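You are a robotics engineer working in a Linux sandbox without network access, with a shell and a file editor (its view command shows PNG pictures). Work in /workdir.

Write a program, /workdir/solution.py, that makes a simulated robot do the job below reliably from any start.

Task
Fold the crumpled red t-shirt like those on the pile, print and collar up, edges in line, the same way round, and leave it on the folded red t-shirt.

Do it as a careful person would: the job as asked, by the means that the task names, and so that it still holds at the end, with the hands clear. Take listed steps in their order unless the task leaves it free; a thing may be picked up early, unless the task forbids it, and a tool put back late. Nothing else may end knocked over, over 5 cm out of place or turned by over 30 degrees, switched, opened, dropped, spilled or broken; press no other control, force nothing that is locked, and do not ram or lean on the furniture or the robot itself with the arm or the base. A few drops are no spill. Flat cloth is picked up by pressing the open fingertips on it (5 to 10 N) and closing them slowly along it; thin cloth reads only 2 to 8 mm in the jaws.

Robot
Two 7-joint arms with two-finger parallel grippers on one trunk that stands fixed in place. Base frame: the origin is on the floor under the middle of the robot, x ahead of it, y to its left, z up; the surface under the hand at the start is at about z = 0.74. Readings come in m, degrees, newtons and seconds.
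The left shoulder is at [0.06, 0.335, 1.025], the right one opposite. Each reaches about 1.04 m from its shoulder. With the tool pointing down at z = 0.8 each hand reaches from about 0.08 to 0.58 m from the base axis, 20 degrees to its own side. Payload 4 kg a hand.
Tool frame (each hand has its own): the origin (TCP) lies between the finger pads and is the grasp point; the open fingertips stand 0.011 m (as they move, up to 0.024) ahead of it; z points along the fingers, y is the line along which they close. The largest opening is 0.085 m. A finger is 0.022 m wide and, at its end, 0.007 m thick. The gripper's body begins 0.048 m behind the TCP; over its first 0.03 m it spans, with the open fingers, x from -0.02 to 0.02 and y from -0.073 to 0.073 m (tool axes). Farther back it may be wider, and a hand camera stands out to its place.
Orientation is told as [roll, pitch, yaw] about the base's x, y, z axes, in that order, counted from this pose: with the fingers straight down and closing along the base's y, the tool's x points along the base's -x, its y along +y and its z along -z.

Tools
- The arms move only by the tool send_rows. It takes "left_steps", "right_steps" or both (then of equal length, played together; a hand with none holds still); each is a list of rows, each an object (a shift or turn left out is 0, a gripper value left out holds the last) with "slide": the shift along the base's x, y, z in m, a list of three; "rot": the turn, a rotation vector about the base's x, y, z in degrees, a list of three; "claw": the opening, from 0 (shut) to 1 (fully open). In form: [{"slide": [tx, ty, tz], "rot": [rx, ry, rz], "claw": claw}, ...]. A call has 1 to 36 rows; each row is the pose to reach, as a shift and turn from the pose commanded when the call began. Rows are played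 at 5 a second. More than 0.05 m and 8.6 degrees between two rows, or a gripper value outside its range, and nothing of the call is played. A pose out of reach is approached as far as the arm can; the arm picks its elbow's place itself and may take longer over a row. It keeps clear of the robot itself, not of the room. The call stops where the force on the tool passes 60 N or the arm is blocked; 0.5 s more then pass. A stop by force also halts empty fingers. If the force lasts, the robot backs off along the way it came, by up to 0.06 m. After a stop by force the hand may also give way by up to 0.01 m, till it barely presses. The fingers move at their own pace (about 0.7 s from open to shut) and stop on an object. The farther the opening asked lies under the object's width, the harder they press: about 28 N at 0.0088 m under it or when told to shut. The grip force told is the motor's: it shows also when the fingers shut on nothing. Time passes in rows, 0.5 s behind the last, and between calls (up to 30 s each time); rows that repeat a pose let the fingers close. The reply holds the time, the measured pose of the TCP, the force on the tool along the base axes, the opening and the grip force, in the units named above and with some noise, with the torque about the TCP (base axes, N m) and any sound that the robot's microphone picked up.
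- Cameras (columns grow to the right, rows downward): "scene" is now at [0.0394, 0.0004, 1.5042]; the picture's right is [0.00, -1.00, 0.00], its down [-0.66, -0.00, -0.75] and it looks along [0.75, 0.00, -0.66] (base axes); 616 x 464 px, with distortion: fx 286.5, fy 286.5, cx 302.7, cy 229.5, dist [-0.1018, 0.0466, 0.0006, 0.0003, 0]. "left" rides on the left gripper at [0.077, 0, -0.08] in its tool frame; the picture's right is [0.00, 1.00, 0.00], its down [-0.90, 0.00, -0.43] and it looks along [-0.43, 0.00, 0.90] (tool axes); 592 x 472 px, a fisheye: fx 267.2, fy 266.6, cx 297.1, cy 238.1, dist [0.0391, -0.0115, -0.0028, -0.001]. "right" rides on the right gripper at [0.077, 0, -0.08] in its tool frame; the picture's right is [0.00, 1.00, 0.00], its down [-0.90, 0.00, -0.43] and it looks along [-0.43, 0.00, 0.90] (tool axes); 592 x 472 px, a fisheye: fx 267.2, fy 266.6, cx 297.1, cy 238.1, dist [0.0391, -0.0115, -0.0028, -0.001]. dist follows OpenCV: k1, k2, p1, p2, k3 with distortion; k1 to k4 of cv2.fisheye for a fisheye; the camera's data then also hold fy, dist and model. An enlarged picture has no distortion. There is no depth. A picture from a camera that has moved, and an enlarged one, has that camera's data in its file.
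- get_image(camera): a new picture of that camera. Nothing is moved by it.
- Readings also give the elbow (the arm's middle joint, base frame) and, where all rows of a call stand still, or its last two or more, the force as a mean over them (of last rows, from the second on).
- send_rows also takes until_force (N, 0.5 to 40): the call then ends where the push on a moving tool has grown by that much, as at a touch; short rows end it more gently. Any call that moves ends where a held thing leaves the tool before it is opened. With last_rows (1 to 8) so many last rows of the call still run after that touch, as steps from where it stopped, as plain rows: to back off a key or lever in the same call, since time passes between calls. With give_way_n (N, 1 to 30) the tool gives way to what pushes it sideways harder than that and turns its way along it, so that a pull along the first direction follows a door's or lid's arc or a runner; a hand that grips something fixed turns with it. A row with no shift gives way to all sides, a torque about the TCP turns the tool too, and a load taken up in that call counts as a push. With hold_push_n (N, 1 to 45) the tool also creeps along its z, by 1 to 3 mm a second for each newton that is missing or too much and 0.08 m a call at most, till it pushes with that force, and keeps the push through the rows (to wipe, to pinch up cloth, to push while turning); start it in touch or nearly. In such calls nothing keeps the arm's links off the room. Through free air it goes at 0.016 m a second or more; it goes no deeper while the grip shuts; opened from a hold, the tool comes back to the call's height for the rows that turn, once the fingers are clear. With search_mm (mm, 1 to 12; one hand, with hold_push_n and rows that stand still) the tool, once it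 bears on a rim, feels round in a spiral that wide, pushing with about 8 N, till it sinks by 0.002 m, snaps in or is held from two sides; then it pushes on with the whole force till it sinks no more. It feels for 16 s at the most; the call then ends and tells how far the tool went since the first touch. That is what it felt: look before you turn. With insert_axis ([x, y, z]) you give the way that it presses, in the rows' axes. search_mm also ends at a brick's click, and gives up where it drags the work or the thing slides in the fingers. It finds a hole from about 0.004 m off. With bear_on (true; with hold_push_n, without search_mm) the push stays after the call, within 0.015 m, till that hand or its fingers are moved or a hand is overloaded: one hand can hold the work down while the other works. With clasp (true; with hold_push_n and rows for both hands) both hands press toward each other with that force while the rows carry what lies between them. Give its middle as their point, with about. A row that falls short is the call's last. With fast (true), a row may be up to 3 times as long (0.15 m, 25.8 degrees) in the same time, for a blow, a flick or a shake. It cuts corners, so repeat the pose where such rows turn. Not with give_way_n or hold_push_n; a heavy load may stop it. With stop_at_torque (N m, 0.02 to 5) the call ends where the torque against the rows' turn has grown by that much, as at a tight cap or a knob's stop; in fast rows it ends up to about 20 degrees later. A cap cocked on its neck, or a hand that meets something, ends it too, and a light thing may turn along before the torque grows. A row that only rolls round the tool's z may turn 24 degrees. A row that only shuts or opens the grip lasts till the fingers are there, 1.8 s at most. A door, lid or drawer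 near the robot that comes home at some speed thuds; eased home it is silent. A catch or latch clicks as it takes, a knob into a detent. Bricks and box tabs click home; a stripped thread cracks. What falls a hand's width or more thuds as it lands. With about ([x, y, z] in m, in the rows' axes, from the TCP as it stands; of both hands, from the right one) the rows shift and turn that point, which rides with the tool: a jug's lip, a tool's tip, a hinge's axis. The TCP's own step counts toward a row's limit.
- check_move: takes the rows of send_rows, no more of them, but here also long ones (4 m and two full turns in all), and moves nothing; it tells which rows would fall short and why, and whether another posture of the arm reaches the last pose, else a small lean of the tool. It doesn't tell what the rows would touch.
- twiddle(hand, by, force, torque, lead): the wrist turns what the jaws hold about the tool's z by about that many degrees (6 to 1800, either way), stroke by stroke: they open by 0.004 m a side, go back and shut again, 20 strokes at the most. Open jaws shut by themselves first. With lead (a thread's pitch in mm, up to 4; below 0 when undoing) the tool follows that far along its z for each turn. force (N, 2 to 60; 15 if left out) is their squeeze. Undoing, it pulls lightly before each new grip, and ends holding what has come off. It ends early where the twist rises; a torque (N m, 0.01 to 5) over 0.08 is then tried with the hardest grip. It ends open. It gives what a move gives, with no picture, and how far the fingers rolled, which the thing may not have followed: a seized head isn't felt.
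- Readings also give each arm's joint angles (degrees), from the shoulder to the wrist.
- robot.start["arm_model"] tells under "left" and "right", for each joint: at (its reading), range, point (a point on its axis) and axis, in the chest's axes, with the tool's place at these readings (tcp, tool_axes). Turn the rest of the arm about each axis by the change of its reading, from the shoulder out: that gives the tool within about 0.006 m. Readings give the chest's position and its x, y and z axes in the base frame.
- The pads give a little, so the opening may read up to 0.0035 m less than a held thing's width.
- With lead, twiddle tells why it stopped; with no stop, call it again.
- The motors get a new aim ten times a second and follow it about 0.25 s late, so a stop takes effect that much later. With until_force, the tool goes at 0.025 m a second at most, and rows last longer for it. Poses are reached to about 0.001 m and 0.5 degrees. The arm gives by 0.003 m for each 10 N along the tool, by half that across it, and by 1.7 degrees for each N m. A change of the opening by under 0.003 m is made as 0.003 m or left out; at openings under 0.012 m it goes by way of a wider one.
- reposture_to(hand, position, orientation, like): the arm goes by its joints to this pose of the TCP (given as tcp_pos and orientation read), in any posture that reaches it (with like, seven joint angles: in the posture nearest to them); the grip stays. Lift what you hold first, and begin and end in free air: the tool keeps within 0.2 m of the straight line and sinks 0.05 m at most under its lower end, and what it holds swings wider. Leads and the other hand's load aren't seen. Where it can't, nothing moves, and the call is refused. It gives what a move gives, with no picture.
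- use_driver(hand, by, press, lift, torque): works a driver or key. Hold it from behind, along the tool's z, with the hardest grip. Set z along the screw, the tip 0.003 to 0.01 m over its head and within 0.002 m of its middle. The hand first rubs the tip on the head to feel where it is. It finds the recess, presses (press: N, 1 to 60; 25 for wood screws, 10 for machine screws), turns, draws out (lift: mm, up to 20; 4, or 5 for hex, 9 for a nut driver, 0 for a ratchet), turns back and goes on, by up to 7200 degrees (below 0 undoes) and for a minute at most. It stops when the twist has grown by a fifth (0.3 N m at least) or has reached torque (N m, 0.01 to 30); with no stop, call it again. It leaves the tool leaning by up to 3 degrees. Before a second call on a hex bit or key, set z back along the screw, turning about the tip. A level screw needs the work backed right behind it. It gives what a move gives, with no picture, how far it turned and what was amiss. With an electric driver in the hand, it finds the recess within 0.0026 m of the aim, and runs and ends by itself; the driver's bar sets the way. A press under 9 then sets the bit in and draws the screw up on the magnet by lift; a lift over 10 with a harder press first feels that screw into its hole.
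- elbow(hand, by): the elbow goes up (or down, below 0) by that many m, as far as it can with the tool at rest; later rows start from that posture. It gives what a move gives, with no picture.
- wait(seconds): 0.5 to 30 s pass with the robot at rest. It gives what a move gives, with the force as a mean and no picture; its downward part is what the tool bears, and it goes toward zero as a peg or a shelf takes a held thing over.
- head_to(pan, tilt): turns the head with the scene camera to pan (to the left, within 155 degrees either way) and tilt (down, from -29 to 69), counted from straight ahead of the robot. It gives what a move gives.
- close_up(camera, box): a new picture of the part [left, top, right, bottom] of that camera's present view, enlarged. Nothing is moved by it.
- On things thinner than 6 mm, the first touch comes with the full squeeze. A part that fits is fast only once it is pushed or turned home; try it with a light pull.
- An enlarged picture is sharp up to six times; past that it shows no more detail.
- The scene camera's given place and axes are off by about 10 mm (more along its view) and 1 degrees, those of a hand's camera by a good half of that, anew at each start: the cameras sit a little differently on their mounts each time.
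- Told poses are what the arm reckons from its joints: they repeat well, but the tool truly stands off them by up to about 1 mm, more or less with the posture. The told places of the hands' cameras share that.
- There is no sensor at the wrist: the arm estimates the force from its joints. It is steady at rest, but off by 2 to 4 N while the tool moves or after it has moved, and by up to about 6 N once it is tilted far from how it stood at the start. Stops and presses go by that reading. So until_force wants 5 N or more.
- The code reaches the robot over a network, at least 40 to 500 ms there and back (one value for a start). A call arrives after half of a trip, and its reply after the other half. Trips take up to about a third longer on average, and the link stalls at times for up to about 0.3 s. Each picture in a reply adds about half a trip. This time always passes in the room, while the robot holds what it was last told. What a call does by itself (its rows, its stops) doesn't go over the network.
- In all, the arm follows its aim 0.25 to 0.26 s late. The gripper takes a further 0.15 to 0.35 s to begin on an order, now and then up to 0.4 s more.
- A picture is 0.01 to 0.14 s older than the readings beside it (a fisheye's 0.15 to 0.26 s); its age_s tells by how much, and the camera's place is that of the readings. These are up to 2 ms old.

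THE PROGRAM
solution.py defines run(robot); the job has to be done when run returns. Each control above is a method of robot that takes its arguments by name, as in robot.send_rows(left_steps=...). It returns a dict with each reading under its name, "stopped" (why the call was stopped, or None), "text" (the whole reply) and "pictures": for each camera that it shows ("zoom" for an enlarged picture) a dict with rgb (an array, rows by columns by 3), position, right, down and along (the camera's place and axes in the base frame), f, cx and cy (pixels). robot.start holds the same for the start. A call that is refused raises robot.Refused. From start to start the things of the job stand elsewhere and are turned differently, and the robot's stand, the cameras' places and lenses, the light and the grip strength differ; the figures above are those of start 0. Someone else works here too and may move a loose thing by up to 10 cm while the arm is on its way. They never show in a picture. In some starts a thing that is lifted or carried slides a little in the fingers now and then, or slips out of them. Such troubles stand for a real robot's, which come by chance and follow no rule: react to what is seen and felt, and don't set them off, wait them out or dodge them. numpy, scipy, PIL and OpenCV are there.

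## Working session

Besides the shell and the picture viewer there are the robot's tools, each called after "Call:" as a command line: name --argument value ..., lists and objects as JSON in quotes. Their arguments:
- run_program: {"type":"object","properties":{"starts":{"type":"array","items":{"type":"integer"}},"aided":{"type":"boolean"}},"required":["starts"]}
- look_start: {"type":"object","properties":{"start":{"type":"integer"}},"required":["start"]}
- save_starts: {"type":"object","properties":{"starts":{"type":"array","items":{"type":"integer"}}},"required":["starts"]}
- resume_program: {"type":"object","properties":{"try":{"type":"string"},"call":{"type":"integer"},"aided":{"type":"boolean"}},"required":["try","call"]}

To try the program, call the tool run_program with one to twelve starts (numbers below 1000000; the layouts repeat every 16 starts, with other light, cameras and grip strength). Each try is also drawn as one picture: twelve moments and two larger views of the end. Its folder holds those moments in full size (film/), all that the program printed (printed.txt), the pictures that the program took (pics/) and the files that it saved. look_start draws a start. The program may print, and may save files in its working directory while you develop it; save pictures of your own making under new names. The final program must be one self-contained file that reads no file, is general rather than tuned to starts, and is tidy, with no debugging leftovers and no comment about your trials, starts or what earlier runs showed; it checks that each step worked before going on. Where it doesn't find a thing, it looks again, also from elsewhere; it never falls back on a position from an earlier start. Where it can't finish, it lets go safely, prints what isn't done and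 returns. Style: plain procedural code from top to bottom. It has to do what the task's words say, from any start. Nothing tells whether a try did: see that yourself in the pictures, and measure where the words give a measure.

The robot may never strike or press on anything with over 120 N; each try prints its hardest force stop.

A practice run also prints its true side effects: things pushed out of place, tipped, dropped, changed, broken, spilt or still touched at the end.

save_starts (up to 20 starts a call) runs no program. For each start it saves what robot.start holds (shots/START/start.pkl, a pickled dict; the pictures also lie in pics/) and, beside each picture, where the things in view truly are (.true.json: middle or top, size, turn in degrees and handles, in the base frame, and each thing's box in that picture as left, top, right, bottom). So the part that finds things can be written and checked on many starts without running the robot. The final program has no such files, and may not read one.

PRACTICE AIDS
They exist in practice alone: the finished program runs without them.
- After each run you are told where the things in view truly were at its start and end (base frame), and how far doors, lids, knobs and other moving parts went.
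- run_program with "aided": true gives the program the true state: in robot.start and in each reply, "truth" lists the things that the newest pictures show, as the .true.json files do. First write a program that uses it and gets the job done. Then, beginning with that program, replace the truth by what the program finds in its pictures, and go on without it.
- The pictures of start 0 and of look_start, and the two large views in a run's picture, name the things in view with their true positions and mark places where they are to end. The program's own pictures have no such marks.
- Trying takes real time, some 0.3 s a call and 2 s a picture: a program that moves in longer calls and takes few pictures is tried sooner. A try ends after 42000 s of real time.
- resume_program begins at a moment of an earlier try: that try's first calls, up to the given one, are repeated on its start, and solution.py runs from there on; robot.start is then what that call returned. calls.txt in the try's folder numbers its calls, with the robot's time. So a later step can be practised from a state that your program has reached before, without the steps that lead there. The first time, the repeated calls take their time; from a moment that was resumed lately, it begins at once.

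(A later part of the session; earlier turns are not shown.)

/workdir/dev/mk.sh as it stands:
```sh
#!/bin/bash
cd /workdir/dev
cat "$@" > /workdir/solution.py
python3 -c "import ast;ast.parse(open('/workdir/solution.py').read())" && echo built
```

View /tmp/m.png

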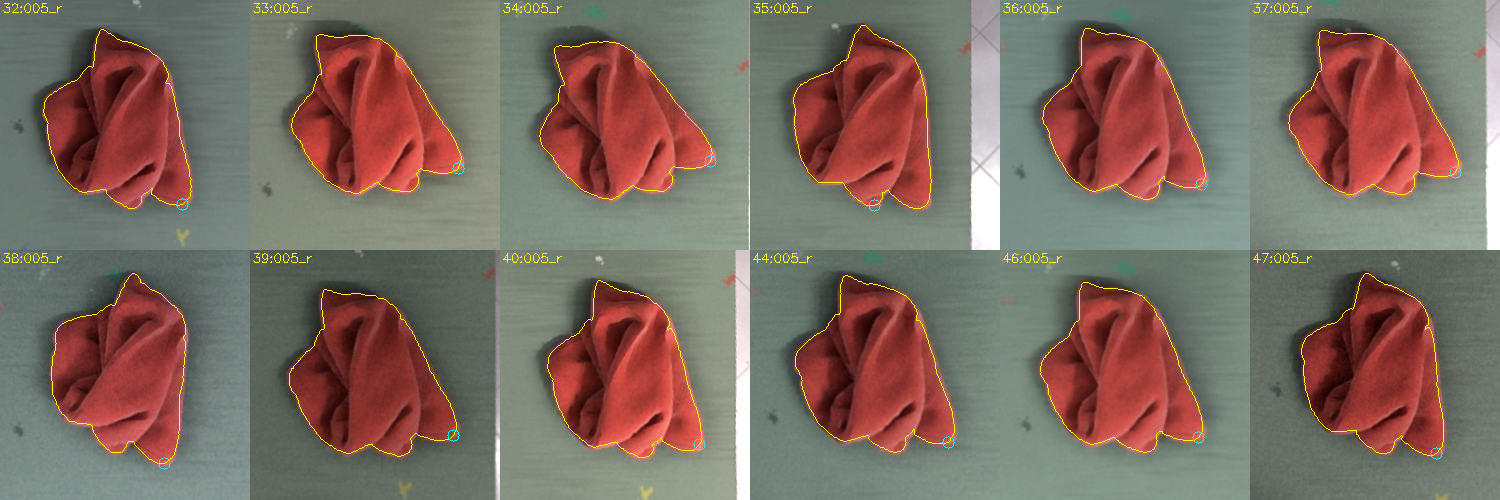

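```bash
cd /workdir/src; ls -la; cat mk.sh; cat a_geo.py b_arm.py
```

```text
total 60
drwxr-xr-x 2 agent agent  4096 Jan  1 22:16 .
drwxr-xr-x 8 agent agent  4096 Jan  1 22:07 ..
-rw-r--r-- 1 agent agent  3976 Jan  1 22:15 a_geo.py
-rw-r--r-- 1 agent agent  4999 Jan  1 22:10 b_arm.py
-rw-r--r-- 1 agent agent  7165 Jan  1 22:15 c_see.py
-rw-r--r-- 1 agent agent  3687 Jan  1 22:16 d_grip.py
-rw-r--r-- 1 agent agent 11262 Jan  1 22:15 e_job.py
-rwxr-xr-x 1 agent agent   172 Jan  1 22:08 mk.sh
-rw-r--r-- 1 agent agent   283 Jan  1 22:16 v.py
-rw-r--r-- 1 agent agent   667 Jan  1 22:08 x_survey.py
-rw-r--r-- 1 agent agent  2854 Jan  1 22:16 z_dev.py
#!/bin/bash
cd /workdir/src
cat a_geo.py b_arm.py c_see.py "$@" > /workdir/solution.py
python3 -c "import ast;ast.parse(open('/workdir/solution.py').read())" && echo built
"""Shake out the crumpled t-shirt, fold it like those on the pile and lay it on top of them."""
import cv2
import numpy as np
from scipy.optimize import least_squares
from scipy.spatial import cKDTree
from scipy.spatial.transform import Rotation

TABLE = 0.74                        # heights below are counted from the table top
FINGER = 0.0245                     # from the TCP to the tips of the shut fingers
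SIDE = {'left': 1, 'right': -1}
OTHER = {'left': 'right', 'right': 'left'}

# Outline of the shirt lying flat: (way from the hem to the collar, way across).
HALF_SHIRT = [(0, 0), (0, 0.153), (0.257, 0.157), (0.258, 0.2), (0.335, 0.24), (0.393, 0.135),
              (0.444, 0.052), (0.424, 0.025), (0.422, 0)]
SHIRT = np.array(HALF_SHIRT + [(a, -b) for a, b in HALF_SHIRT[-2:0:-1]])
LENGTH = 0.444                      # from the hem to the points of the collar
SLEEVE_LINE = 0.335                 # from the hem to the line between the tips of the sleeves

STATE = {}                          # the robot, its last reply, the poses last sent, the cameras' corrections


class Trouble(Exception):
    """A step did not come out as it should."""


def need(condition, complaint):
    if not condition:
        raise Trouble(complaint)


# ---------------------------------------------------------------- plane geometry

def unit(v):
    return np.asarray(v, float) / max(np.linalg.norm(v), 1e-9)


def heading(v):
    return np.degrees(np.arctan2(v[1], v[0]))


def toward(angle):
    return np.array([np.cos(np.radians(angle)), np.sin(np.radians(angle))])


def left_of(v):
    return np.array([-v[1], v[0]])


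def wrap(angle, near=0.0, period=360.0):
    return near + (angle - near + period / 2) % period - period / 2


def area_of(shape):
    return cv2.contourArea(shape.astype(np.float32))


def middle_of(shape):
    m = cv2.moments(shape.astype(np.float32))
    return np.array([m['m10'], m['m01']]) / m['m00']


def evenly(shape, step=0.002):
    """A closed outline with its points at equal steps."""
    loop = np.vstack([shape, shape[:1]])
    s = np.r_[0, np.cumsum(np.linalg.norm(np.diff(loop, axis=0), axis=1))]
    t = np.arange(0, s[-1], step)
    return np.c_[np.interp(t, s, loop[:, 0]), np.interp(t, s, loop[:, 1])]


def gaps(points, shape):
    """Signed distances of points from a closed outline."""
    t = np.roll(shape, -3, 0) - np.roll(shape, 3, 0)
    n = np.c_[t[:, 1], -t[:, 0]] / np.maximum(np.linalg.norm(t, axis=1), 1e-9)[:, None]
    d, k = cKDTree(shape).query(points)
    along = ((points - shape[k]) * n[k]).sum(1)
    return np.where(d < 0.004, along, np.sign(along) * d)


def edge_from(shape, start, way, band=0.008):
    """The point where the outline ends, going from `start` along `way`."""
    d = shape - start
    near = np.abs(d @ left_of(way)) < band
    need(near.any(), 'there is no edge of cloth where one should be')
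    return start + way * (d[near] @ way).max()


def way_out(shape, k, reach=0.03):
    """The way out of the cloth at point k of an even outline."""
    n = int(reach / 0.002)
    return unit(unit(shape[k] - shape[k - n]) + unit(shape[k] - shape[(k + n) % len(shape)]))


def farthest(shape, way):
    return shape[(shape @ way).argmax()]


def lobes_of(shape):
    """Tip and way out of each lobe of an outline; those that stick out far and are broad come first."""
    middle = middle_of(shape)
    r = np.linalg.norm(shape - middle, axis=1)
    mask = cv2.fillPoly(np.zeros((800, 800), np.uint8), [((shape - middle) * 1000 + 400).round().astype(np.int32)], 1)
    core = np.argwhere(cv2.distanceTransform(mask, cv2.DIST_L2, 5) > 20)[:, ::-1] / 1000 - 0.4

    def bulk(k):
        near = np.linalg.norm(core + middle - shape[k], axis=1) < 0.06
        return np.linalg.norm(core[near], axis=1).max(initial=r[k] - 0.06)
    peaks = [k for k in range(len(r)) if r[k] == np.roll(r, 20 - k)[:41].max()]
    return [(shape[k], way_out(shape, k)) for k in sorted(peaks, key=lambda k: -bulk(k))]


# ---------------------------------------------------------------- arms

def pose(xy, z, yaw, lean=(0.0, 0.0), claw=np.nan):
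    """Place and height of the fingertips, heading of the camera's side, lean of the fingers, opening."""
    return np.array([xy[0], xy[1], z, yaw, lean[0], lean[1], claw], float)


def shifted(p, dxy=(0, 0), dz=0.0, claw=np.nan, lean=None, yaw=None):
    return pose(p[:2] + dxy, p[2] + dz, p[3] if yaw is None else yaw, p[4:6] if lean is None else lean, claw)


def placed(p, xy, z, claw=np.nan, lean=None, yaw=None):
    return shifted(p, np.array(xy) - p[:2], z - p[2], claw, lean, yaw)


def inward(hand, amount):
    return np.array([0.0, -SIDE[hand] * amount])


def parked(hand):
    return pose((0.42, 0.44 * SIDE[hand]), 0.28, 0.0, claw=0.42)


def tool_axis(lean):
    a = np.radians(np.hypot(*lean))
    return np.r_[np.sin(a) * unit(lean), -np.cos(a)]


def tcp_of(p):
    return p[:3] + [0, 0, TABLE] - FINGER * tool_axis(p[4:6])


def rotation_of(p):
    return Rotation.from_rotvec([p[5], -p[4], 0], degrees=True) * Rotation.from_euler('z', p[3] + 180, degrees=True)


def measured(hand, near):
    """The pose that the last reply tells, with the heading taken nearest to `near`."""
    R = Rotation.from_euler('xyz', STATE['reply'][hand + '_orientation'], degrees=True)
    z = R.apply([0, 0, -1])
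    lean = unit(z[:2]) * np.degrees(np.arctan2(np.hypot(z[0], z[1]), -z[2]))
    upright = Rotation.from_rotvec([lean[1], -lean[0], 0], degrees=True).inv() * R
    tip = np.array(STATE['reply'][hand + '_tcp_pos']) + FINGER * z
    return pose(tip, tip[2] - TABLE, wrap(upright.as_euler('xyz', degrees=True)[2] - 180, near), lean)


def shoulder(hand):
    return np.array([0.06, 0.335 * SIDE[hand], 1.025 - TABLE])


def azimuth(hand, xy):
    return heading(np.array(xy[:2]) - shoulder(hand)[:2])


def reachable(hand, xyz, lean):
    """Whether the wrist is within the arm's span, and need not bend too far."""
    z = tool_axis(lean)
    arm = np.array(xyz[:3]) - 0.334 * z - shoulder(hand)
    d = np.linalg.norm(arm)
    if not 0.30 < d < 0.705:
        return False
    bend = np.arccos((d * d + 0.314 ** 2 - 0.421 ** 2) / (2 * d * 0.314))
    return np.degrees(np.arccos(z @ arm / d) - bend) < 100


def within_reach(hand, p):
    """The same pose, leaned no more than the arm needs."""
    out = toward(azimuth(hand, p))
    for a in sorted(range(-50, 81), key=abs):
        if reachable(hand, p, p[4:6] + out * a):
            return np.r_[p[:4], p[4:6] + out * a, p[6]]
    return p


def play(paths, fast):
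    """Send the poses as rows; tells whether all of them were played."""
    for first in range(0, max(len(p) for p in paths.values()), 36):
        args = {'fast': True} if fast else {}
        for hand, path in paths.items():
            begin, rows = STATE[hand], []
            for p in path[first:first + 36]:
                rows.append({'slide': (tcp_of(p) - tcp_of(begin)).tolist(),
                             'rot': (rotation_of(p) * rotation_of(begin).inv()).as_rotvec(degrees=True).tolist()})
                if not np.isnan(p[6]):
                    rows[-1]['claw'] = float(np.clip(p[6], 0, 1))
                STATE[hand] = shifted(p)
            args[hand + '_steps'] = rows
        reply = STATE['reply'] = STATE['robot'].send_rows(**args)
        short = bool(reply['stopped']) or 'out of reach' in reply['text']
        for hand in paths:
            p = measured(hand, STATE[hand][3])
            if short or np.linalg.norm(p[:3] - STATE[hand][:3]) > 0.015:
                STATE[hand] = p
        if short:
            return False
    return True


def move(ways, step=0.045, hold=0, fast=False):
    """Take each hand through its list of poses, in step with the other one."""
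    step, turn = (0.11, 21.0) if fast else (step, 8.0)
    at = {hand: STATE[hand] for hand in ways}
    paths = {hand: [] for hand in ways}
    for k in range(max(len(w) for w in ways.values())):
        goal = {hand: within_reach(hand, w[min(k, len(w) - 1)]) for hand, w in ways.items()}
        change = [p - at[hand] for hand, p in goal.items()]
        n = max(1, int(np.ceil(max(max(np.linalg.norm(d[:3]) / step, np.linalg.norm(d[3:6]) / turn) for d in change))))
        for hand, p in goal.items():
            paths[hand] += [np.r_[at[hand][:6] + (p - at[hand])[:6] * i / n, p[6]] for i in range(1, n + 1)]
        at = goal
    return play({hand: path + path[-1:] * hold for hand, path in paths.items()}, fast)


def both(*pairs):
    return {hand: [pair[hand] for pair in pairs] for hand in SIDE}


def picture(camera):
    return corrected(STATE['robot'].get_image(camera=camera)['pictures'][camera], STATE['fix'].get(camera, np.zeros(6)))


def view(hand, xy, z=0.28, yaw=0.0):
    """A picture from a hand whose camera stands over xy; the other hand makes room."""
    p = pose(xy - toward(yaw) * 0.05, z, yaw, claw=1.0)
    move({hand: [p], OTHER[hand]: [parked(OTHER[hand])]}, fast=True, hold=1)
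    return picture(hand)
```

```bash
cd /workdir/src; cat c_see.py d_grip.py
```

```text
# ---------------------------------------------------------------- pictures

def corrected(pic, fix):
    """The picture with its camera shifted and turned on its mount."""
    axes = np.array([pic['right'], pic['down'], pic['along']], float)
    right, down, along = Rotation.from_rotvec(fix[3:]).as_matrix() @ axes
    return dict(pic, right=right, down=down, along=along, position=np.array(pic['position']) + fix[:3] @ axes)


def lens_of(pic):
    K = np.array([[pic['f'], 0, pic['cx']], [0, pic.get('fy', pic['f']), pic['cy']], [0, 0, 1]], float)
    return K, np.array(pic.get('dist', np.zeros(4)), float)


def on_plane(pic, pixels, z):
    """Where the rays through these pixels meet the level z."""
    undistort = cv2.fisheye.undistortPoints if pic.get('model') == 'fisheye' else cv2.undistortPoints
    n = undistort(np.asarray(pixels, float).reshape(-1, 1, 2), *lens_of(pic)).reshape(-1, 2)
    d = n[:, :1] * pic['right'] + n[:, 1:] * pic['down'] + pic['along']
    return pic['position'][:2] + d[:, :2] * ((TABLE + z - pic['position'][2]) / np.minimum(d[:, 2], -0.05))[:, None]


def colours_at(pic, places, z):
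    """The colours that a hand camera sees at these places on the level z."""
    d = np.c_[places.reshape(-1, 2), np.full(places.size // 2, TABLE + z)] - pic['position']
    n = np.c_[d @ pic['right'], d @ pic['down']] / np.maximum(d @ pic['along'], 1e-3)[:, None]
    pixels = cv2.fisheye.distortPoints(n[:, None], *lens_of(pic)).reshape(places.shape).astype(np.float32)
    return cv2.remap(pic['rgb'].astype(np.float32), pixels[..., 0], pixels[..., 1], cv2.INTER_LINEAR)


def grid(middle, way, length, width, step=0.002):
    a, b = np.meshgrid(np.arange(-length / 2, length / 2, step), np.arange(-width / 2, width / 2, step), indexing='ij')
    return middle + a[..., None] * way + b[..., None] * left_of(way)


def redness(rgb):
    rgb = cv2.GaussianBlur(rgb.astype(np.float32), (0, 0), 0.9)
    return rgb[..., 0] / (rgb[..., 1] + rgb[..., 2] + 4)


def red_contours(pic):
    """Pixel outlines of the red things in a picture."""
    r = cv2.resize(redness(pic['rgb']), None, fx=2, fy=2, interpolation=cv2.INTER_LINEAR)
    if (r > 1.05).sum() < 400:
        return []
    level = np.median(r[r > 1.05])
    mask = cv2.morphologyEx((r > 0.72 * level).astype(np.uint8), cv2.MORPH_OPEN, np.ones((3, 3)))
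    found = []
    for c in cv2.findContours(mask, cv2.RETR_EXTERNAL, cv2.CHAIN_APPROX_NONE)[0]:
        if cv2.contourArea(c) > 600:
            inside = cv2.drawContours(np.zeros_like(mask), [c], 0, 1, -1) & mask
            if np.median(r[inside > 0]) > 0.88 * level:
                found.append(c[:, 0] / 2.0 - 0.25)
    return found


def contour_near(pic, xy, z, within=0.25):
    """The pixel outline of the piece of red cloth nearest to xy."""
    best = None
    for c in red_contours(pic):
        shape = on_plane(pic, c, z)
        if area_of(shape) > 0.012 and np.linalg.norm(middle_of(shape) - xy) < within:
            best, within = c, np.linalg.norm(middle_of(shape) - xy)
    need(best is not None, 'the shirt is not where it was looked for')
    return best


def outline(pic, xy, z=0.003, within=0.25):
    return evenly(on_plane(pic, contour_near(pic, xy, z, within), z))


def print_in(pic, contour):
    """The pixels of white print within a pixel outline, and the share of it that they take."""
    inside = cv2.fillPoly(np.zeros(pic['rgb'].shape[:2], np.uint8), [contour.round().astype(np.int32)], 1)
    inside = cv2.erode(inside, np.ones((5, 5))) > 0
    green = pic['rgb'][..., 1].astype(float)
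    white = inside & (green > np.median(pic['rgb'][..., 0][inside]) * 0.95)
    return np.argwhere(white)[:, ::-1], white.sum() / max(inside.sum(), 1)


def hull_of(contour):
    return evenly(cv2.convexHull(contour.astype(np.float32))[:, 0].astype(float), 1.0)


def box_around(shape, near=0.0):
    """Middle, long way (the one nearest to the heading `near`), length and width of the tightest rectangle."""
    middle, _, angle = cv2.minAreaRect(shape.astype(np.float32))
    way = toward(wrap(angle, near, 90))
    return np.array(middle), way, np.ptp(shape @ way), np.ptp(shape @ left_of(way))


def shirts_in(pic):
    """(likeness to a pile, middle) for each piece of red cloth on the table, the most pile-like first."""
    found = []
    for c in red_contours(pic):
        shape = on_plane(pic, hull_of(c), 0.03)
        x, y = middle_of(shape)
        if 0.015 < area_of(shape) < 0.25 and 0.2 < x < 1.0 and abs(y) < 0.8:
            _, _, length, width = box_around(shape)
            printed = min(print_in(pic, hull_of(c))[1], 0.1)
            found.append((area_of(shape) / (length * width) + 2 * printed - max(0, length * width - 0.06) * 3, np.array([x, y])))
    return sorted(found, key=lambda f: -f[0])


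def table_edge(pic, xy):
    """The x of the table's near edge: the first line across where the colour changes, coming from xy."""
    places = grid(np.array([xy[0] - 0.25, xy[1]]), toward(180), 0.5, 0.4)
    rgb = cv2.GaussianBlur(colours_at(pic, places, 0.0), (0, 0), 1.0)
    tone = np.log(rgb + 8)
    hue = tone - tone.mean(2, keepdims=True)
    step = np.abs(tone[6:] - tone[:-6]).mean(2) + 3 * np.abs(hue[6:] - hue[:-6]).mean(2)
    red = cv2.dilate((redness(rgb) > 0.85).astype(np.uint8), np.ones((15, 5)))[3:-3] > 0
    strength = np.percentile(np.where(red, 0, step), 35, axis=1)
    need(strength.max() > 0.2, "the table's edge is not in view")
    first = np.argmax(strength > 0.2)
    return places[3 + first + strength[first:first + 6].argmax(), 0, 0]


def mount_error(pics, xy):
    """The camera's error on its mount that makes several views of flat cloth agree."""
    contours = [contour_near(p, xy, 0.003) for p in pics]
    spread = np.r_[[0.005] * 3, [0.008] * 3]

    def misfit(f, scale):
        shapes = [on_plane(corrected(p, f * spread), c, 0.003) for p, c in zip(pics, contours)]
        d = np.concatenate([gaps(shapes[i - 1][::8], shapes[i]) for i in range(len(pics))]) / scale
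        return np.r_[0.5 * np.sign(d) * np.sqrt(np.log1p(d * d)), f]
    f = np.zeros(6)
    for scale in (0.006, 0.0015):
        f = least_squares(misfit, f, args=(scale,), max_nfev=15).x
    return f * spread


def fit_shirt(shape, guess):
    """Lay the shirt's own outline on a shape: the middle of the hem, the way to the collar, the way across."""
    model = evenly(SHIRT, 0.006)

    def frame(q):
        up = toward(np.degrees(q[2]))
        return q[:2], up, -left_of(up)

    def misfit(q):
        hem, up, across = frame(q)
        return gaps(hem + model[:, :1] * up + model[:, 1:] * across, shape)
    q = np.r_[middle_of(shape) - toward(guess) * middle_of(SHIRT)[0], np.radians(guess)]
    for scale in (0.02, 0.004):
        q = least_squares(misfit, q, loss='cauchy', f_scale=scale, x_scale=[1, 1, 4], max_nfev=20).x
    return frame(q)


def height_of(pics, middle):
    """The level at which two views of a printed top agree."""
    def likeness(z):
        a, b = (colours_at(p, grid(middle, toward(0), 0.16, 0.14), z)[..., 1].ravel() for p in pics)
        return np.corrcoef(a, b)[0, 1]
    return max(np.arange(0.01, 0.16, 0.001), key=likeness)


# ---------------------------------------------------------------- pinching cloth

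def grip(hand, xy, closing, lean=0.0, slack=0, camera=None, z=0.001):
    """A pinch pose with both fingertips level, closing within `slack` of the heading `closing`.

    `lean` keeps the wrist over on the hand's own side; `camera` is the side wanted for the camera."""
    best = None
    for turn in range(-slack, slack + 1, 5):
        across = toward(closing + turn + 90)
        for a in range(-64, 65, 2):
            cost = (turn / 30) ** 2 + (a / 45) ** 2 + (max(0, lean + SIDE[hand] * across[1] * a) / 6) ** 2
            if (best is None or cost < best[0]) and all(reachable(hand, np.r_[xy, z + up], across * a) for up in (0, 0.05)):
                best = cost, closing + turn + 90, across * a
    need(best is not None, 'the cloth is out of reach')
    yaw = wrap(best[1], azimuth(hand, xy) if camera is None else camera, 180)
    if toward(yaw) @ best[2] < -31:
        yaw += 180
    return pose(xy, z + 0.011 * np.sin(np.radians(np.hypot(*best[2]))), wrap(yaw, azimuth(hand, xy)), best[2])


def jaw_line(p, way):
    """The line along which the fingers close, pointing to the side of `way`."""
    return toward(wrap(p[3] + 90, heading(way), 180))


def opened(p, claw, dz=0.0):
    """The pose at this opening; open fingers are shorter, so the hand goes in a little."""
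    q = shifted(p, dz=dz, claw=claw)
    q[:3] += tool_axis(p[4:6]) * (FINGER - np.interp(claw, [0, 0.3, 0.6, 1.0], [FINGER, 0.024, 0.0205, 0.011]))
    return q


def holds(hand):
    return STATE['reply'][hand + '_gripper_width'] > 0.0008


def pinch(grips, claw, outs=None):
    """Set the open fingertips on the cloth and close them along it.

    With `outs`, the inner finger stands still while the outer one sweeps the edge up to it."""
    def stage(hand, share, dz):
        aside = jaw_line(grips[hand], outs[hand]) * claw * share * 0.0425 if outs else (0, 0)
        return opened(shifted(grips[hand], aside), claw * share, dz)
    ways = {hand: [shifted(stage(hand, 1, 0.13), inward(hand, -0.04 * (len(grips) - 1)), claw=claw), stage(hand, 1, 0.06)] for hand in grips}
    for hand in SIDE:
        if hand not in grips and np.linalg.norm((STATE[hand] - parked(hand))[:3]) > 0.05:
            move({hand: [parked(hand)]}, fast=True)
    need(move(ways, fast=True), 'the hand did not get over the cloth')
    steps = ((1, 0.03), (1, 0.01), (1, 0.002), (0.85, -0.001), (0.55, 0), (0.25, -0.0005), (0, -0.001), (0, 0), (0, 0.001), (0, 0.002))
    need(move({hand: [stage(hand, *s) for s in steps] for hand in grips}), 'the hand did not get down on the cloth')
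    need(all(holds(hand) for hand in grips), 'the fingers missed the cloth')


def letting_go(p, sweep, claw=0.35):
    """Poses that open the jaws, comb the cloth flat along `sweep` and rise."""
    steps = ((0.02, 0), (0.06, 0), (0.12, 0), (0.3, 0), (0.6, 0), (1.0, 0.002), (1.15, 0.02), (1.15, 0.055), (1.15, 0.09))
    return [shifted(p, np.array(sweep) * share, dz + 0.0003 * i, claw) for i, (share, dz) in enumerate(steps)]


def carry_out(ways, sweeps, claw=0.35, step=0.045):
    """Take held cloth through the poses, and let it go at the last one."""
    need(move({hand: w + letting_go(w[-1], sweeps[hand], claw) for hand, w in ways.items()}, step), 'the cloth did not go the whole way')


def arc(p, to, height, z, lean, yaw, n):
    """Poses from p over to `to` on half an ellipse."""
    return [placed(p, p[:2] + (to - p[:2]) * (1 - np.cos(np.pi * f)) / 2, p[2] + (z - p[2]) * f + height * np.sin(np.pi * f),
                   lean=p[4:6] + (lean - p[4:6]) * f, yaw=p[3] + (yaw - p[3]) * f) for f in np.linspace(0, 1, n + 1)[1:]]
```

```bash
cd /workdir/src; cat e_job.py v.py z_dev.py; cat ../dev/seq.py; ls ../dev ../runs
```

```text
# ---------------------------------------------------------------- finding things

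V = dict(lift=0.48, span=0.46, rev=0.11, fwd=0.11, pull=0.035, hemlift=0.05, tipbite=0.013, hemhalf=0.09, slhalf=0.082, cuffbite=0.02, cuffz=0.012, front=0.197)


def find_shirts():
    """Rough places of the pile and of the loose shirt, from the head's camera."""
    move({hand: [parked(hand)] for hand in SIDE}, fast=True)
    for pan, tilt in ((0, 48), (30, 48), (-30, 48), (0, 32), (0, 62)):
        STATE['robot'].head_to(pan=pan, tilt=tilt)
        found = shirts_in(picture('scene'))
        if len(found) > 1 and found[0][0] > 0.95:
            return found[0][1], found[1][1]
    raise Trouble('the pile and the loose shirt are not both to be seen')


def measure_pile(near):
    """Middle, way to the collar and height of the pile."""
    pics = [view('left', near + (0.02, dy)) for dy in (-0.1, 0.06)]
    middle = box_around(on_plane(pics[1], hull_of(contour_near(pics[1], near, 0.05)), 0.05))[0]
    height = height_of(pics, middle)
    pic = view('left', middle + (0.01, 0))
    hull = hull_of(contour_near(pic, middle, height))
    middle, way, length, width = box_around(on_plane(pic, hull, height - 0.006))
    way = way if length > width else left_of(way)
    print_at = on_plane(pic, print_in(pic, hull)[0], height).mean(0)
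    note('pile', middle, heading(way), length, width, height, (middle - print_at) @ way)
    return middle, way * np.sign((middle - print_at) @ way), height


def calibrate(hand, xy):
    """Find how a hand's camera sits on its mount, from three views of the flat shirt."""
    STATE['fix'].pop(hand, None)
    views = (((0, 0.02 * SIDE[hand]), -80 * SIDE[hand]), ((0.08, -0.08 * SIDE[hand]), 0), ((0.08, 0.08 * SIDE[hand]), 0))
    pics = [view(hand, xy + d, yaw=yaw) for d, yaw in views]
    STATE['fix'][hand] = mount_error(pics, xy)
    note('fix', hand, STATE['fix'][hand] * 1000)
    return corrected(pics[-1], STATE['fix'][hand])


# ---------------------------------------------------------------- from the heap to lying flat

def tip_grip(hand, tip, out):
    return grip(hand, tip - out * V['tipbite'], heading(out) + 90, slack=20)


def draw_out(tip, out, end):
    """Lift the shirt by one tip and trail it to the left, so that its far end comes to lie on the right."""
    g = tip_grip('right', tip, out)
    pinch({'right': g}, 0.5)
    way = toward(100)
    yaw = wrap(g[3] + wrap(heading(way) - heading(out)), 20)
    need(move({'right': [shifted(g, dz=0.18), pose(end - way * 0.38, V['lift'], (g[3] + 2 * yaw) / 3)]}, hold=1), 'the shirt slipped')
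    carry_out({'right': [pose(end - way * 0.38, 0.39, yaw), pose(end - way * 0.17, 0.13, yaw), pose(end, 0.008, yaw)]}, {'right': way * 0.015})


def side_by_side(x, y, z, span, yaws, lean=0.0):
    return {hand: pose((x, y + SIDE[hand] * span / 2), z, yaws[hand], inward(hand, lean)) for hand in SIDE}


def spread(tips, collar):
    """Hang the shirt between the tips of its sleeves and lay it down with the collar at `collar`, toward the robot."""
    pinch({hand: tip_grip(hand, *tips[hand]) for hand in SIDE}, 0.45)
    yaws = {hand: wrap(90, STATE[hand][3], 180) for hand in SIDE}

    def at(dx, z, lean=0.0):
        return side_by_side(collar[0] + dx, collar[1], z, V['span'], yaws, lean)
    need(move(both({hand: shifted(STATE[hand], dz=0.15) for hand in SIDE}, at(0.3, 0.39, 20)), hold=2), 'the shirt slipped')
    picture('scene')
    lay = [at(0.36, 0.37, 20), at(0.31, 0.29, 20), at(0.1, V['rev'] + 0.03, 10), at(0.0, V['rev'] + 0.005), at(0.0, V['rev']), at(V['fwd'] * 0.55, V['rev'] * 0.45), at(V['fwd'], 0.008)]
    carry_out(both(*lay), {hand: inward(hand, -0.025) for hand in SIDE})


def pull_hem(shape, x, y):
    """Take the hem by its corners and draw it away from the robot, to x."""
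    body = shape[shape[:, 0] > shape[:, 0].max() - 0.13]
    corners = {hand: farthest(body, (1, SIDE[hand])) for hand in SIDE}
    across = unit(corners['left'] - corners['right'])
    grips = {hand: grip(hand, c - SIDE[hand] * across * 0.022 + left_of(across) * 0.018, heading(across), slack=20, camera=0) for hand, c in corners.items()}
    note('hem', corners['left'], corners['right'])
    pinch(grips, 0.36, {hand: SIDE[hand] * across for hand in SIDE})
    yaws = dict.fromkeys(SIDE, 0.0)
    begin = (grips['left'][0] + grips['right'][0]) / 2
    x = max(x, begin + 0.03)
    way = [side_by_side(begin + (x - begin) * f, y, z, 0.268, yaws) for f, z in ((0.2, V['hemlift']), (0.7, V['hemlift']), (1, 0.004))]
    carry_out(both(*way), {hand: inward(hand, -0.02) for hand in SIDE})


def survey_flat(pic, xy):
    """The outline, where the shirt's own outline fits it, and how far its collar and its sleeves reach."""
    contour = contour_near(pic, xy, 0.003)
    shape = evenly(on_plane(pic, contour, 0.003))
    hem, up, across = fit_shirt(shape, 180)
    reach = np.ptp(shape @ up), ((shape - hem) @ across).max(), -((shape - hem) @ across).min()
    note('flat', hem, heading(up), np.array(reach), 'area', area_of(shape), 'print', print_in(pic, contour)[1])
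    return shape, (hem, up, across), reach


# ---------------------------------------------------------------- folding

def flip(hand, edge, out, to, across, bite, z, comb):
    """Pinch an edge and lay it over toward the middle of the shirt."""
    g = grip(hand, edge - out * bite, heading(out), slack=15, camera=0)
    out = jaw_line(g, out)
    pinch({hand: g}, (bite + 0.008) / 0.085, {hand: out})
    after = out - 2 * across * (out @ across)
    way = arc(g, to, 0.3 * np.linalg.norm(to - g[:2]) + 0.01, z, np.zeros(2), g[3] + wrap(heading(-after) - heading(out)), 6)
    carry_out({hand: way}, {hand: after * comb}, 0.3)


def fold_sides(shape, hem, up, across):
    """Fold in the corners of the hem, then the sleeves."""
    middle = hem + up * 0.2
    cuffs = {}
    for hand, s in SIDE.items():
        out = unit(s * across * 0.89 - up * 0.46)
        cuffs[hand] = edge_from(shape, hem + up * 0.3 + s * across * 0.215, out, 0.012), out
    for hand in ('right', 'left'):
        side = SIDE[hand] * across
        edge = edge_from(shape, hem + up * 0.025, side)
        held = edge - side * 0.018
        flip(hand, edge, side, held - side * (2 * ((held - hem) @ side - V['hemhalf']) + 0.005), across, 0.018, 0.008, 0.025)
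        shape = outline(view('right', middle + (0.07, 0)), middle)
    for hand in ('right', 'left'):
        side = SIDE[hand] * across
        cuff, out = cuffs[hand]
        held = cuff - out * V['cuffbite']
        edge = edge_from(shape, cuff - up * 0.015, out, 0.012)
        flip(hand, edge, out, held - side * 2 * ((held - hem) @ side - V['slhalf']), across, V['cuffbite'], V['cuffz'], 0.035)
        shape = outline(view('right', middle + (0.07, 0)), middle, 0.006)
    return shape


def fold_hem(shape):
    """Lay the hem over to the collar."""
    middle, up, length, _ = box_around(shape, 180)
    across = -left_of(up)
    note('strip', middle, heading(up), length, np.array([[(edge_from(shape, middle + up * a, s * across) - middle) @ across for s in (1, -1)] for a in (-0.19, -0.1, 0, 0.08, 0.15)]))
    line = length / 2 - V['front']
    grips, ways = {}, {}
    for hand, s in SIDE.items():
        side = edge_from(shape, middle - up * (length / 2 - 0.025), s * across)
        g = grips[hand] = grip(hand, edge_from(shape, side - s * across * 0.022, -up) + up * 0.02, heading(up), lean=22, slack=60, camera=90)
        to = middle + up * (2 * line - (g[:2] - middle) @ up - 0.015) + s * across * 0.066
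        ways[hand] = arc(g, to, 0.11, 0.026, inward(hand, 28), wrap(heading(across), g[3], 180), 10)
    pinch(grips, 0.36, dict.fromkeys(SIDE, -up))
    carry_out(ways, dict.fromkeys(SIDE, up * 0.02))
    return middle + up * (line + 0.1)


def deliver(shape, pile, way, height):
    """Lift the packet by its fold and trail it onto the pile, which turns it print up."""
    middle, up, length, width = box_around(shape, 180)
    note('packet', middle, heading(up), length, width)
    across = -left_of(up)
    leans = {'left': 12, 'right': 28}
    grips = {hand: grip(hand, middle - up * (length / 2 - 0.012) + s * across * 0.064, heading(up), leans[hand], 30, 90) for hand, s in SIDE.items()}
    pinch(grips, 0.55)

    def over(ahead, z):
        return {hand: placed(g, pile + way * (ahead - 0.078) + SIDE[hand] * left_of(way) * 0.064, height + z, yaw=g[3] + wrap(heading(way) - heading(-up)))
                for hand, g in grips.items()}
    lift = [{hand: shifted(g, up * a, z) for hand, g in grips.items()} for a, z in ((0.01, 0.04), (0.07, 0.14), (0.16, 0.22), (0.17, height + 0.24))]
    need(move(both(*lift, over(0.21, 0.24)), hold=2), 'the shirt slipped')
    carry_out(both(over(0.21, 0.19), over(0.1, 0.11), over(0.02, 0.035), over(0, 0.014)), dict.fromkeys(SIDE, -way * 0.03), 0.4, 0.03)


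def note(*a):
    pass


def run(robot):
    STATE.update(robot=robot, reply=robot.start, fix={})
    for hand, s in SIDE.items():
        STATE[hand] = measured(hand, azimuth(hand, robot.start[hand + '_tcp_pos']) - s * robot.start[hand + '_joint angles'][6])
    try:
        pile, shirt = find_shirts()
        pic = view('right', shirt + (0.02, 0))
        shape = outline(pic, shirt, 0.01)
        edge = table_edge(pic, shirt + (0.03, 0.15))
        collar = np.array([max(edge + 0.04, 0.27), min(pile[1] - 0.40, max(0, shirt[1] + 0.2))])
        note('edge', edge, 'collar', collar)
        end = np.array([max(0.45, edge + 0.14), collar[1] + 0.19])
        draw_out(*lobes_of(shape)[0], end)
        shirt = end + (0.04, -0.22)
        shape = outline(view('right', shirt + (0.02, -0.03)), shirt, 0.008)
        a = farthest(shape, toward(100))
        k = np.linalg.norm(shape - a, axis=1).argmax()
        b = shape[k]
        note('tips', a, b, np.linalg.norm(a - b))
        spread({'left': (a, unit(a - b)), 'right': (b, unit(unit(b - a) + way_out(shape, k)))}, collar)
        shirt = collar + (0.2, 0)
        shape = outline(view('right', shirt + (0.05, 0)), shirt, 0.005)
        pull_hem(shape, collar[0] + V['fwd'] + SLEEVE_LINE - 0.018 + V['pull'], collar[1])
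        for again in range(3):
            shirt = np.array([STATE['right'][0] - 0.2, collar[1]])
            shape, frame, reach = survey_flat(view('right', shirt + (0.07, 0)), shirt)
            if reach[0] > 0.42 or again == 2:
                break
            pull_hem(shape, shape[:, 0].max() + 2 * (LENGTH - reach[0]), collar[1])
        need(reach[0] > 0.42 and min(reach[1:]) > 0.19, 'the shirt does not lie flat')
        shirt = middle_of(shape)
        calibrate('left', shirt)
        shape, frame, reach = survey_flat(calibrate('right', shirt), shirt)
        shirt = fold_hem(fold_sides(shape, *frame))
        pile, way, height = measure_pile(pile)
        deliver(outline(view('right', shirt + (0.05, 0)), shirt, 0.012), pile, way, height)
        pic = view('left', pile + (0.01, 0))
        b = box_around(on_plane(pic, hull_of(contour_near(pic, pile, height)), height + 0.01), heading(way))
        note('final', b[0] - pile, heading(b[1]) - heading(way), b[2], b[3])
        move({'left': [pose((0.45, 0.7), 0.3, 30)]}, fast=True)
        picture('scene')
    except Trouble as trouble:
        print('not done:', trouble)
VARIANTS = {2: dict(span=0.48), 3: dict(span=0.44), 4: dict(rev=0.08), 5: dict(rev=0.14, fwd=0.13), 6: dict(lift=0.55), 7: dict(lift=0.42), 8: dict(cuffbite=0.014),
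            12: dict(fwd=0.15, cuffz=0.02), 14: dict(hemlift=0.1, pull=0.06), 15: dict(tipbite=0.02, cuffbite=0.028)}

# ================================================================ development only
import time as _time, inspect as _inspect
_T0 = _time.time()


def log(*a):
    with open('log.txt', 'a') as f:
        print(*[np.round(x, 3).tolist() if isinstance(x, (np.ndarray, np.floating, float)) else x for x in a], file=f)


def truth(name='red t-shirt'):
    for t in STATE.get('truth') or []:
        if t['name'] == name:
            return t


def _who():
    return '<'.join(f.function for f in _inspect.stack(0)[2:7] if f.function not in ('move', '<module>', '<listcomp>', 'run'))[:40]


_play, _picture, _need = play, picture, need


def play(paths, fast):
    ok = _play(paths, fast)
    r = STATE['reply']
    s = '[%s] t=%.1f real=%.0f %s' % (_who(), r['t'], _time.time() - _T0, (r.get('stopped') or '')[:90])
    for h in paths:
        m = measured(h, STATE[h][3])
        s += ' | %s %s Fz=%s w=%.4f' % (h[0], ' '.join(['%.3f' % v for v in m[:3]] + ['%.0f' % v for v in m[3:6]]), r[h + '_ft_force'][2], r[h + '_gripper_width'])
    for line in r['text'].split('\n'):
        if line and not line.startswith(('t:', 'left_', 'right_', 'chest', 'head pan', 'right joints allow', 'left joints allow', 'stopped in')):
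            s += '\n     ! ' + line[:300]
    log(s)
    return ok


def picture(camera):
    p = _picture(camera)
    t = truth()
    log('   pic', _who(), camera, 't=%.1f' % STATE['reply']['t'], *(['own', t.get('own_corners'), 'neck', t.get('neck'), 'open', t.get('lies_open'), 'top', t.get('top_z')] if t else []))
    return p


def need(condition, complaint):
    if not condition:
        log('TROUBLE', _who(), complaint)
    _need(condition, complaint)


class _Spy:
    def __init__(self, robot):
        self._r = robot

    def __getattr__(self, name):
        f = getattr(self._r, name)
        if name not in ('get_image', 'close_up'):
            return f

        def g(**k):
            r = f(**k)
            STATE['truth'] = r.get('truth')
            return r
        return g


_run = run


def run(robot):
    import traceback
    try:
        _run(_Spy(robot))
    except Exception as e:
        log(traceback.format_exc())
        print('CRASH', repr(e)[:100])


def note(*a):
    log('NOTE', *a)


_HEAPS = [(0.627, -0.26), (0.579, -0.314), (0.544, -0.339), (0.516, -0.38), (0.601, -0.26), (0.533, -0.163), (0.56, -0.315), (0.526, -0.3), (0.588, -0.369), (0.527, -0.272), (0.534, -0.335), (0.573, -0.181), (0.49, -0.259), (0.534, -0.149), (0.548, -0.3), (0.502, -0.209)]
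_run2 = run


def run(robot):
    t = [t for t in robot.start.get('truth') or [] if t['name'] == 'red t-shirt']
    if t and 'VARIANTS' in globals():
        k = int(np.linalg.norm(np.array(_HEAPS) - t[0]['centre'][:2], axis=1).argmin())
        V.update(VARIANTS.get(k, {}))
        log('NOTE layout', k, VARIANTS.get(k))
    _run2(robot)
"""seq.py RUN size W cols starts idxs [cam]: top views round the shirt."""
exec(open('/workdir/dev/lib.py').read())
import re
run,size,W,cols=sys.argv[1],float(sys.argv[2]),int(sys.argv[3]),int(sys.argv[4]); ts=[]
cam=sys.argv[7] if len(sys.argv)>7 else 'right'
for s in sys.argv[5].split(','):
    P=pics(run,s,cam)
    own=[eval(re.search(r'own (.*) neck',l).group(1)) if ' own ' in l else None for l in open(f'/workdir/runs/{run}_start{s}/log.txt') if l.startswith('   pic') and f' {cam} t=' in l]
    for i in map(int,sys.argv[6].split(',')):
        if not -len(P)<=i<len(P): ts.append(np.zeros((W,W,3),np.uint8)); continue
        p=P[i]; z=0.065 if cam=='left' and size<0.4 else 0.005
        try:
            sh=outline(p,p['position'][:2]-[0.05,0],z,0.35); c=(sh.max(0)+sh.min(0))/2
        except Trouble: c=p['position'][:2]
        t=Top(p,c,size,W,z); cv2.putText(t.im,'%.2f,%.2f'%tuple(c),(W-85,12),0,0.42,(0,255,255),1)
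        if len(own)==len(P) and own[i]:
            for q,col in zip(own[i],((255,0,0),(255,0,0),(0,255,0),(0,255,255))): t.dot(q,col,2)
        ts.append(t)
sheet(ts,cols)
../dev:
base.py
cam.py
core.py
e2.py
e3.py
e4.py
e5.py
e6.py
kin.py
lib.py
mk.sh
mock.py
mont.py
ov.py
prim.py
r1.py
r2.py
see.py
seq.py
strip.py
t10.py
t5.py
t6.py
t7.py
t8.py
t9.py

../runs:
002_start1
003_start1
003_start4
003_start7
004_start1
004_start12
004_start2
004_start4
004_start5
004_start7
005_start1
005_start12
005_start2
005_start4
005_start5
005_start7
006_start0
006_start2
006_start5
007_start0
007_start1
007_start12
007_start14
007_start15
007_start2
007_start3
007_start4
007_start5
007_start6
007_start7
007_start8
008_start15
009_start2
010_start0
010_start1
010_start12
010_start14
010_start15
010_start2
010_start3
010_start4
010_start5
010_start6
010_start7
010_start8
011_start6
012_start6
013_start6
015_start16
015_start17
015_start19
015_start20
015_start21
015_start22
015_start24
015_start25
015_start27
015_start28
015_start30
015_start31
016_start16
016_start21
016_start22
017_start32
017_start33
017_start34
017_start35
017_start36
017_start37
017_start38
017_start39
017_start40
017_start44
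017_start46
017_start47
```

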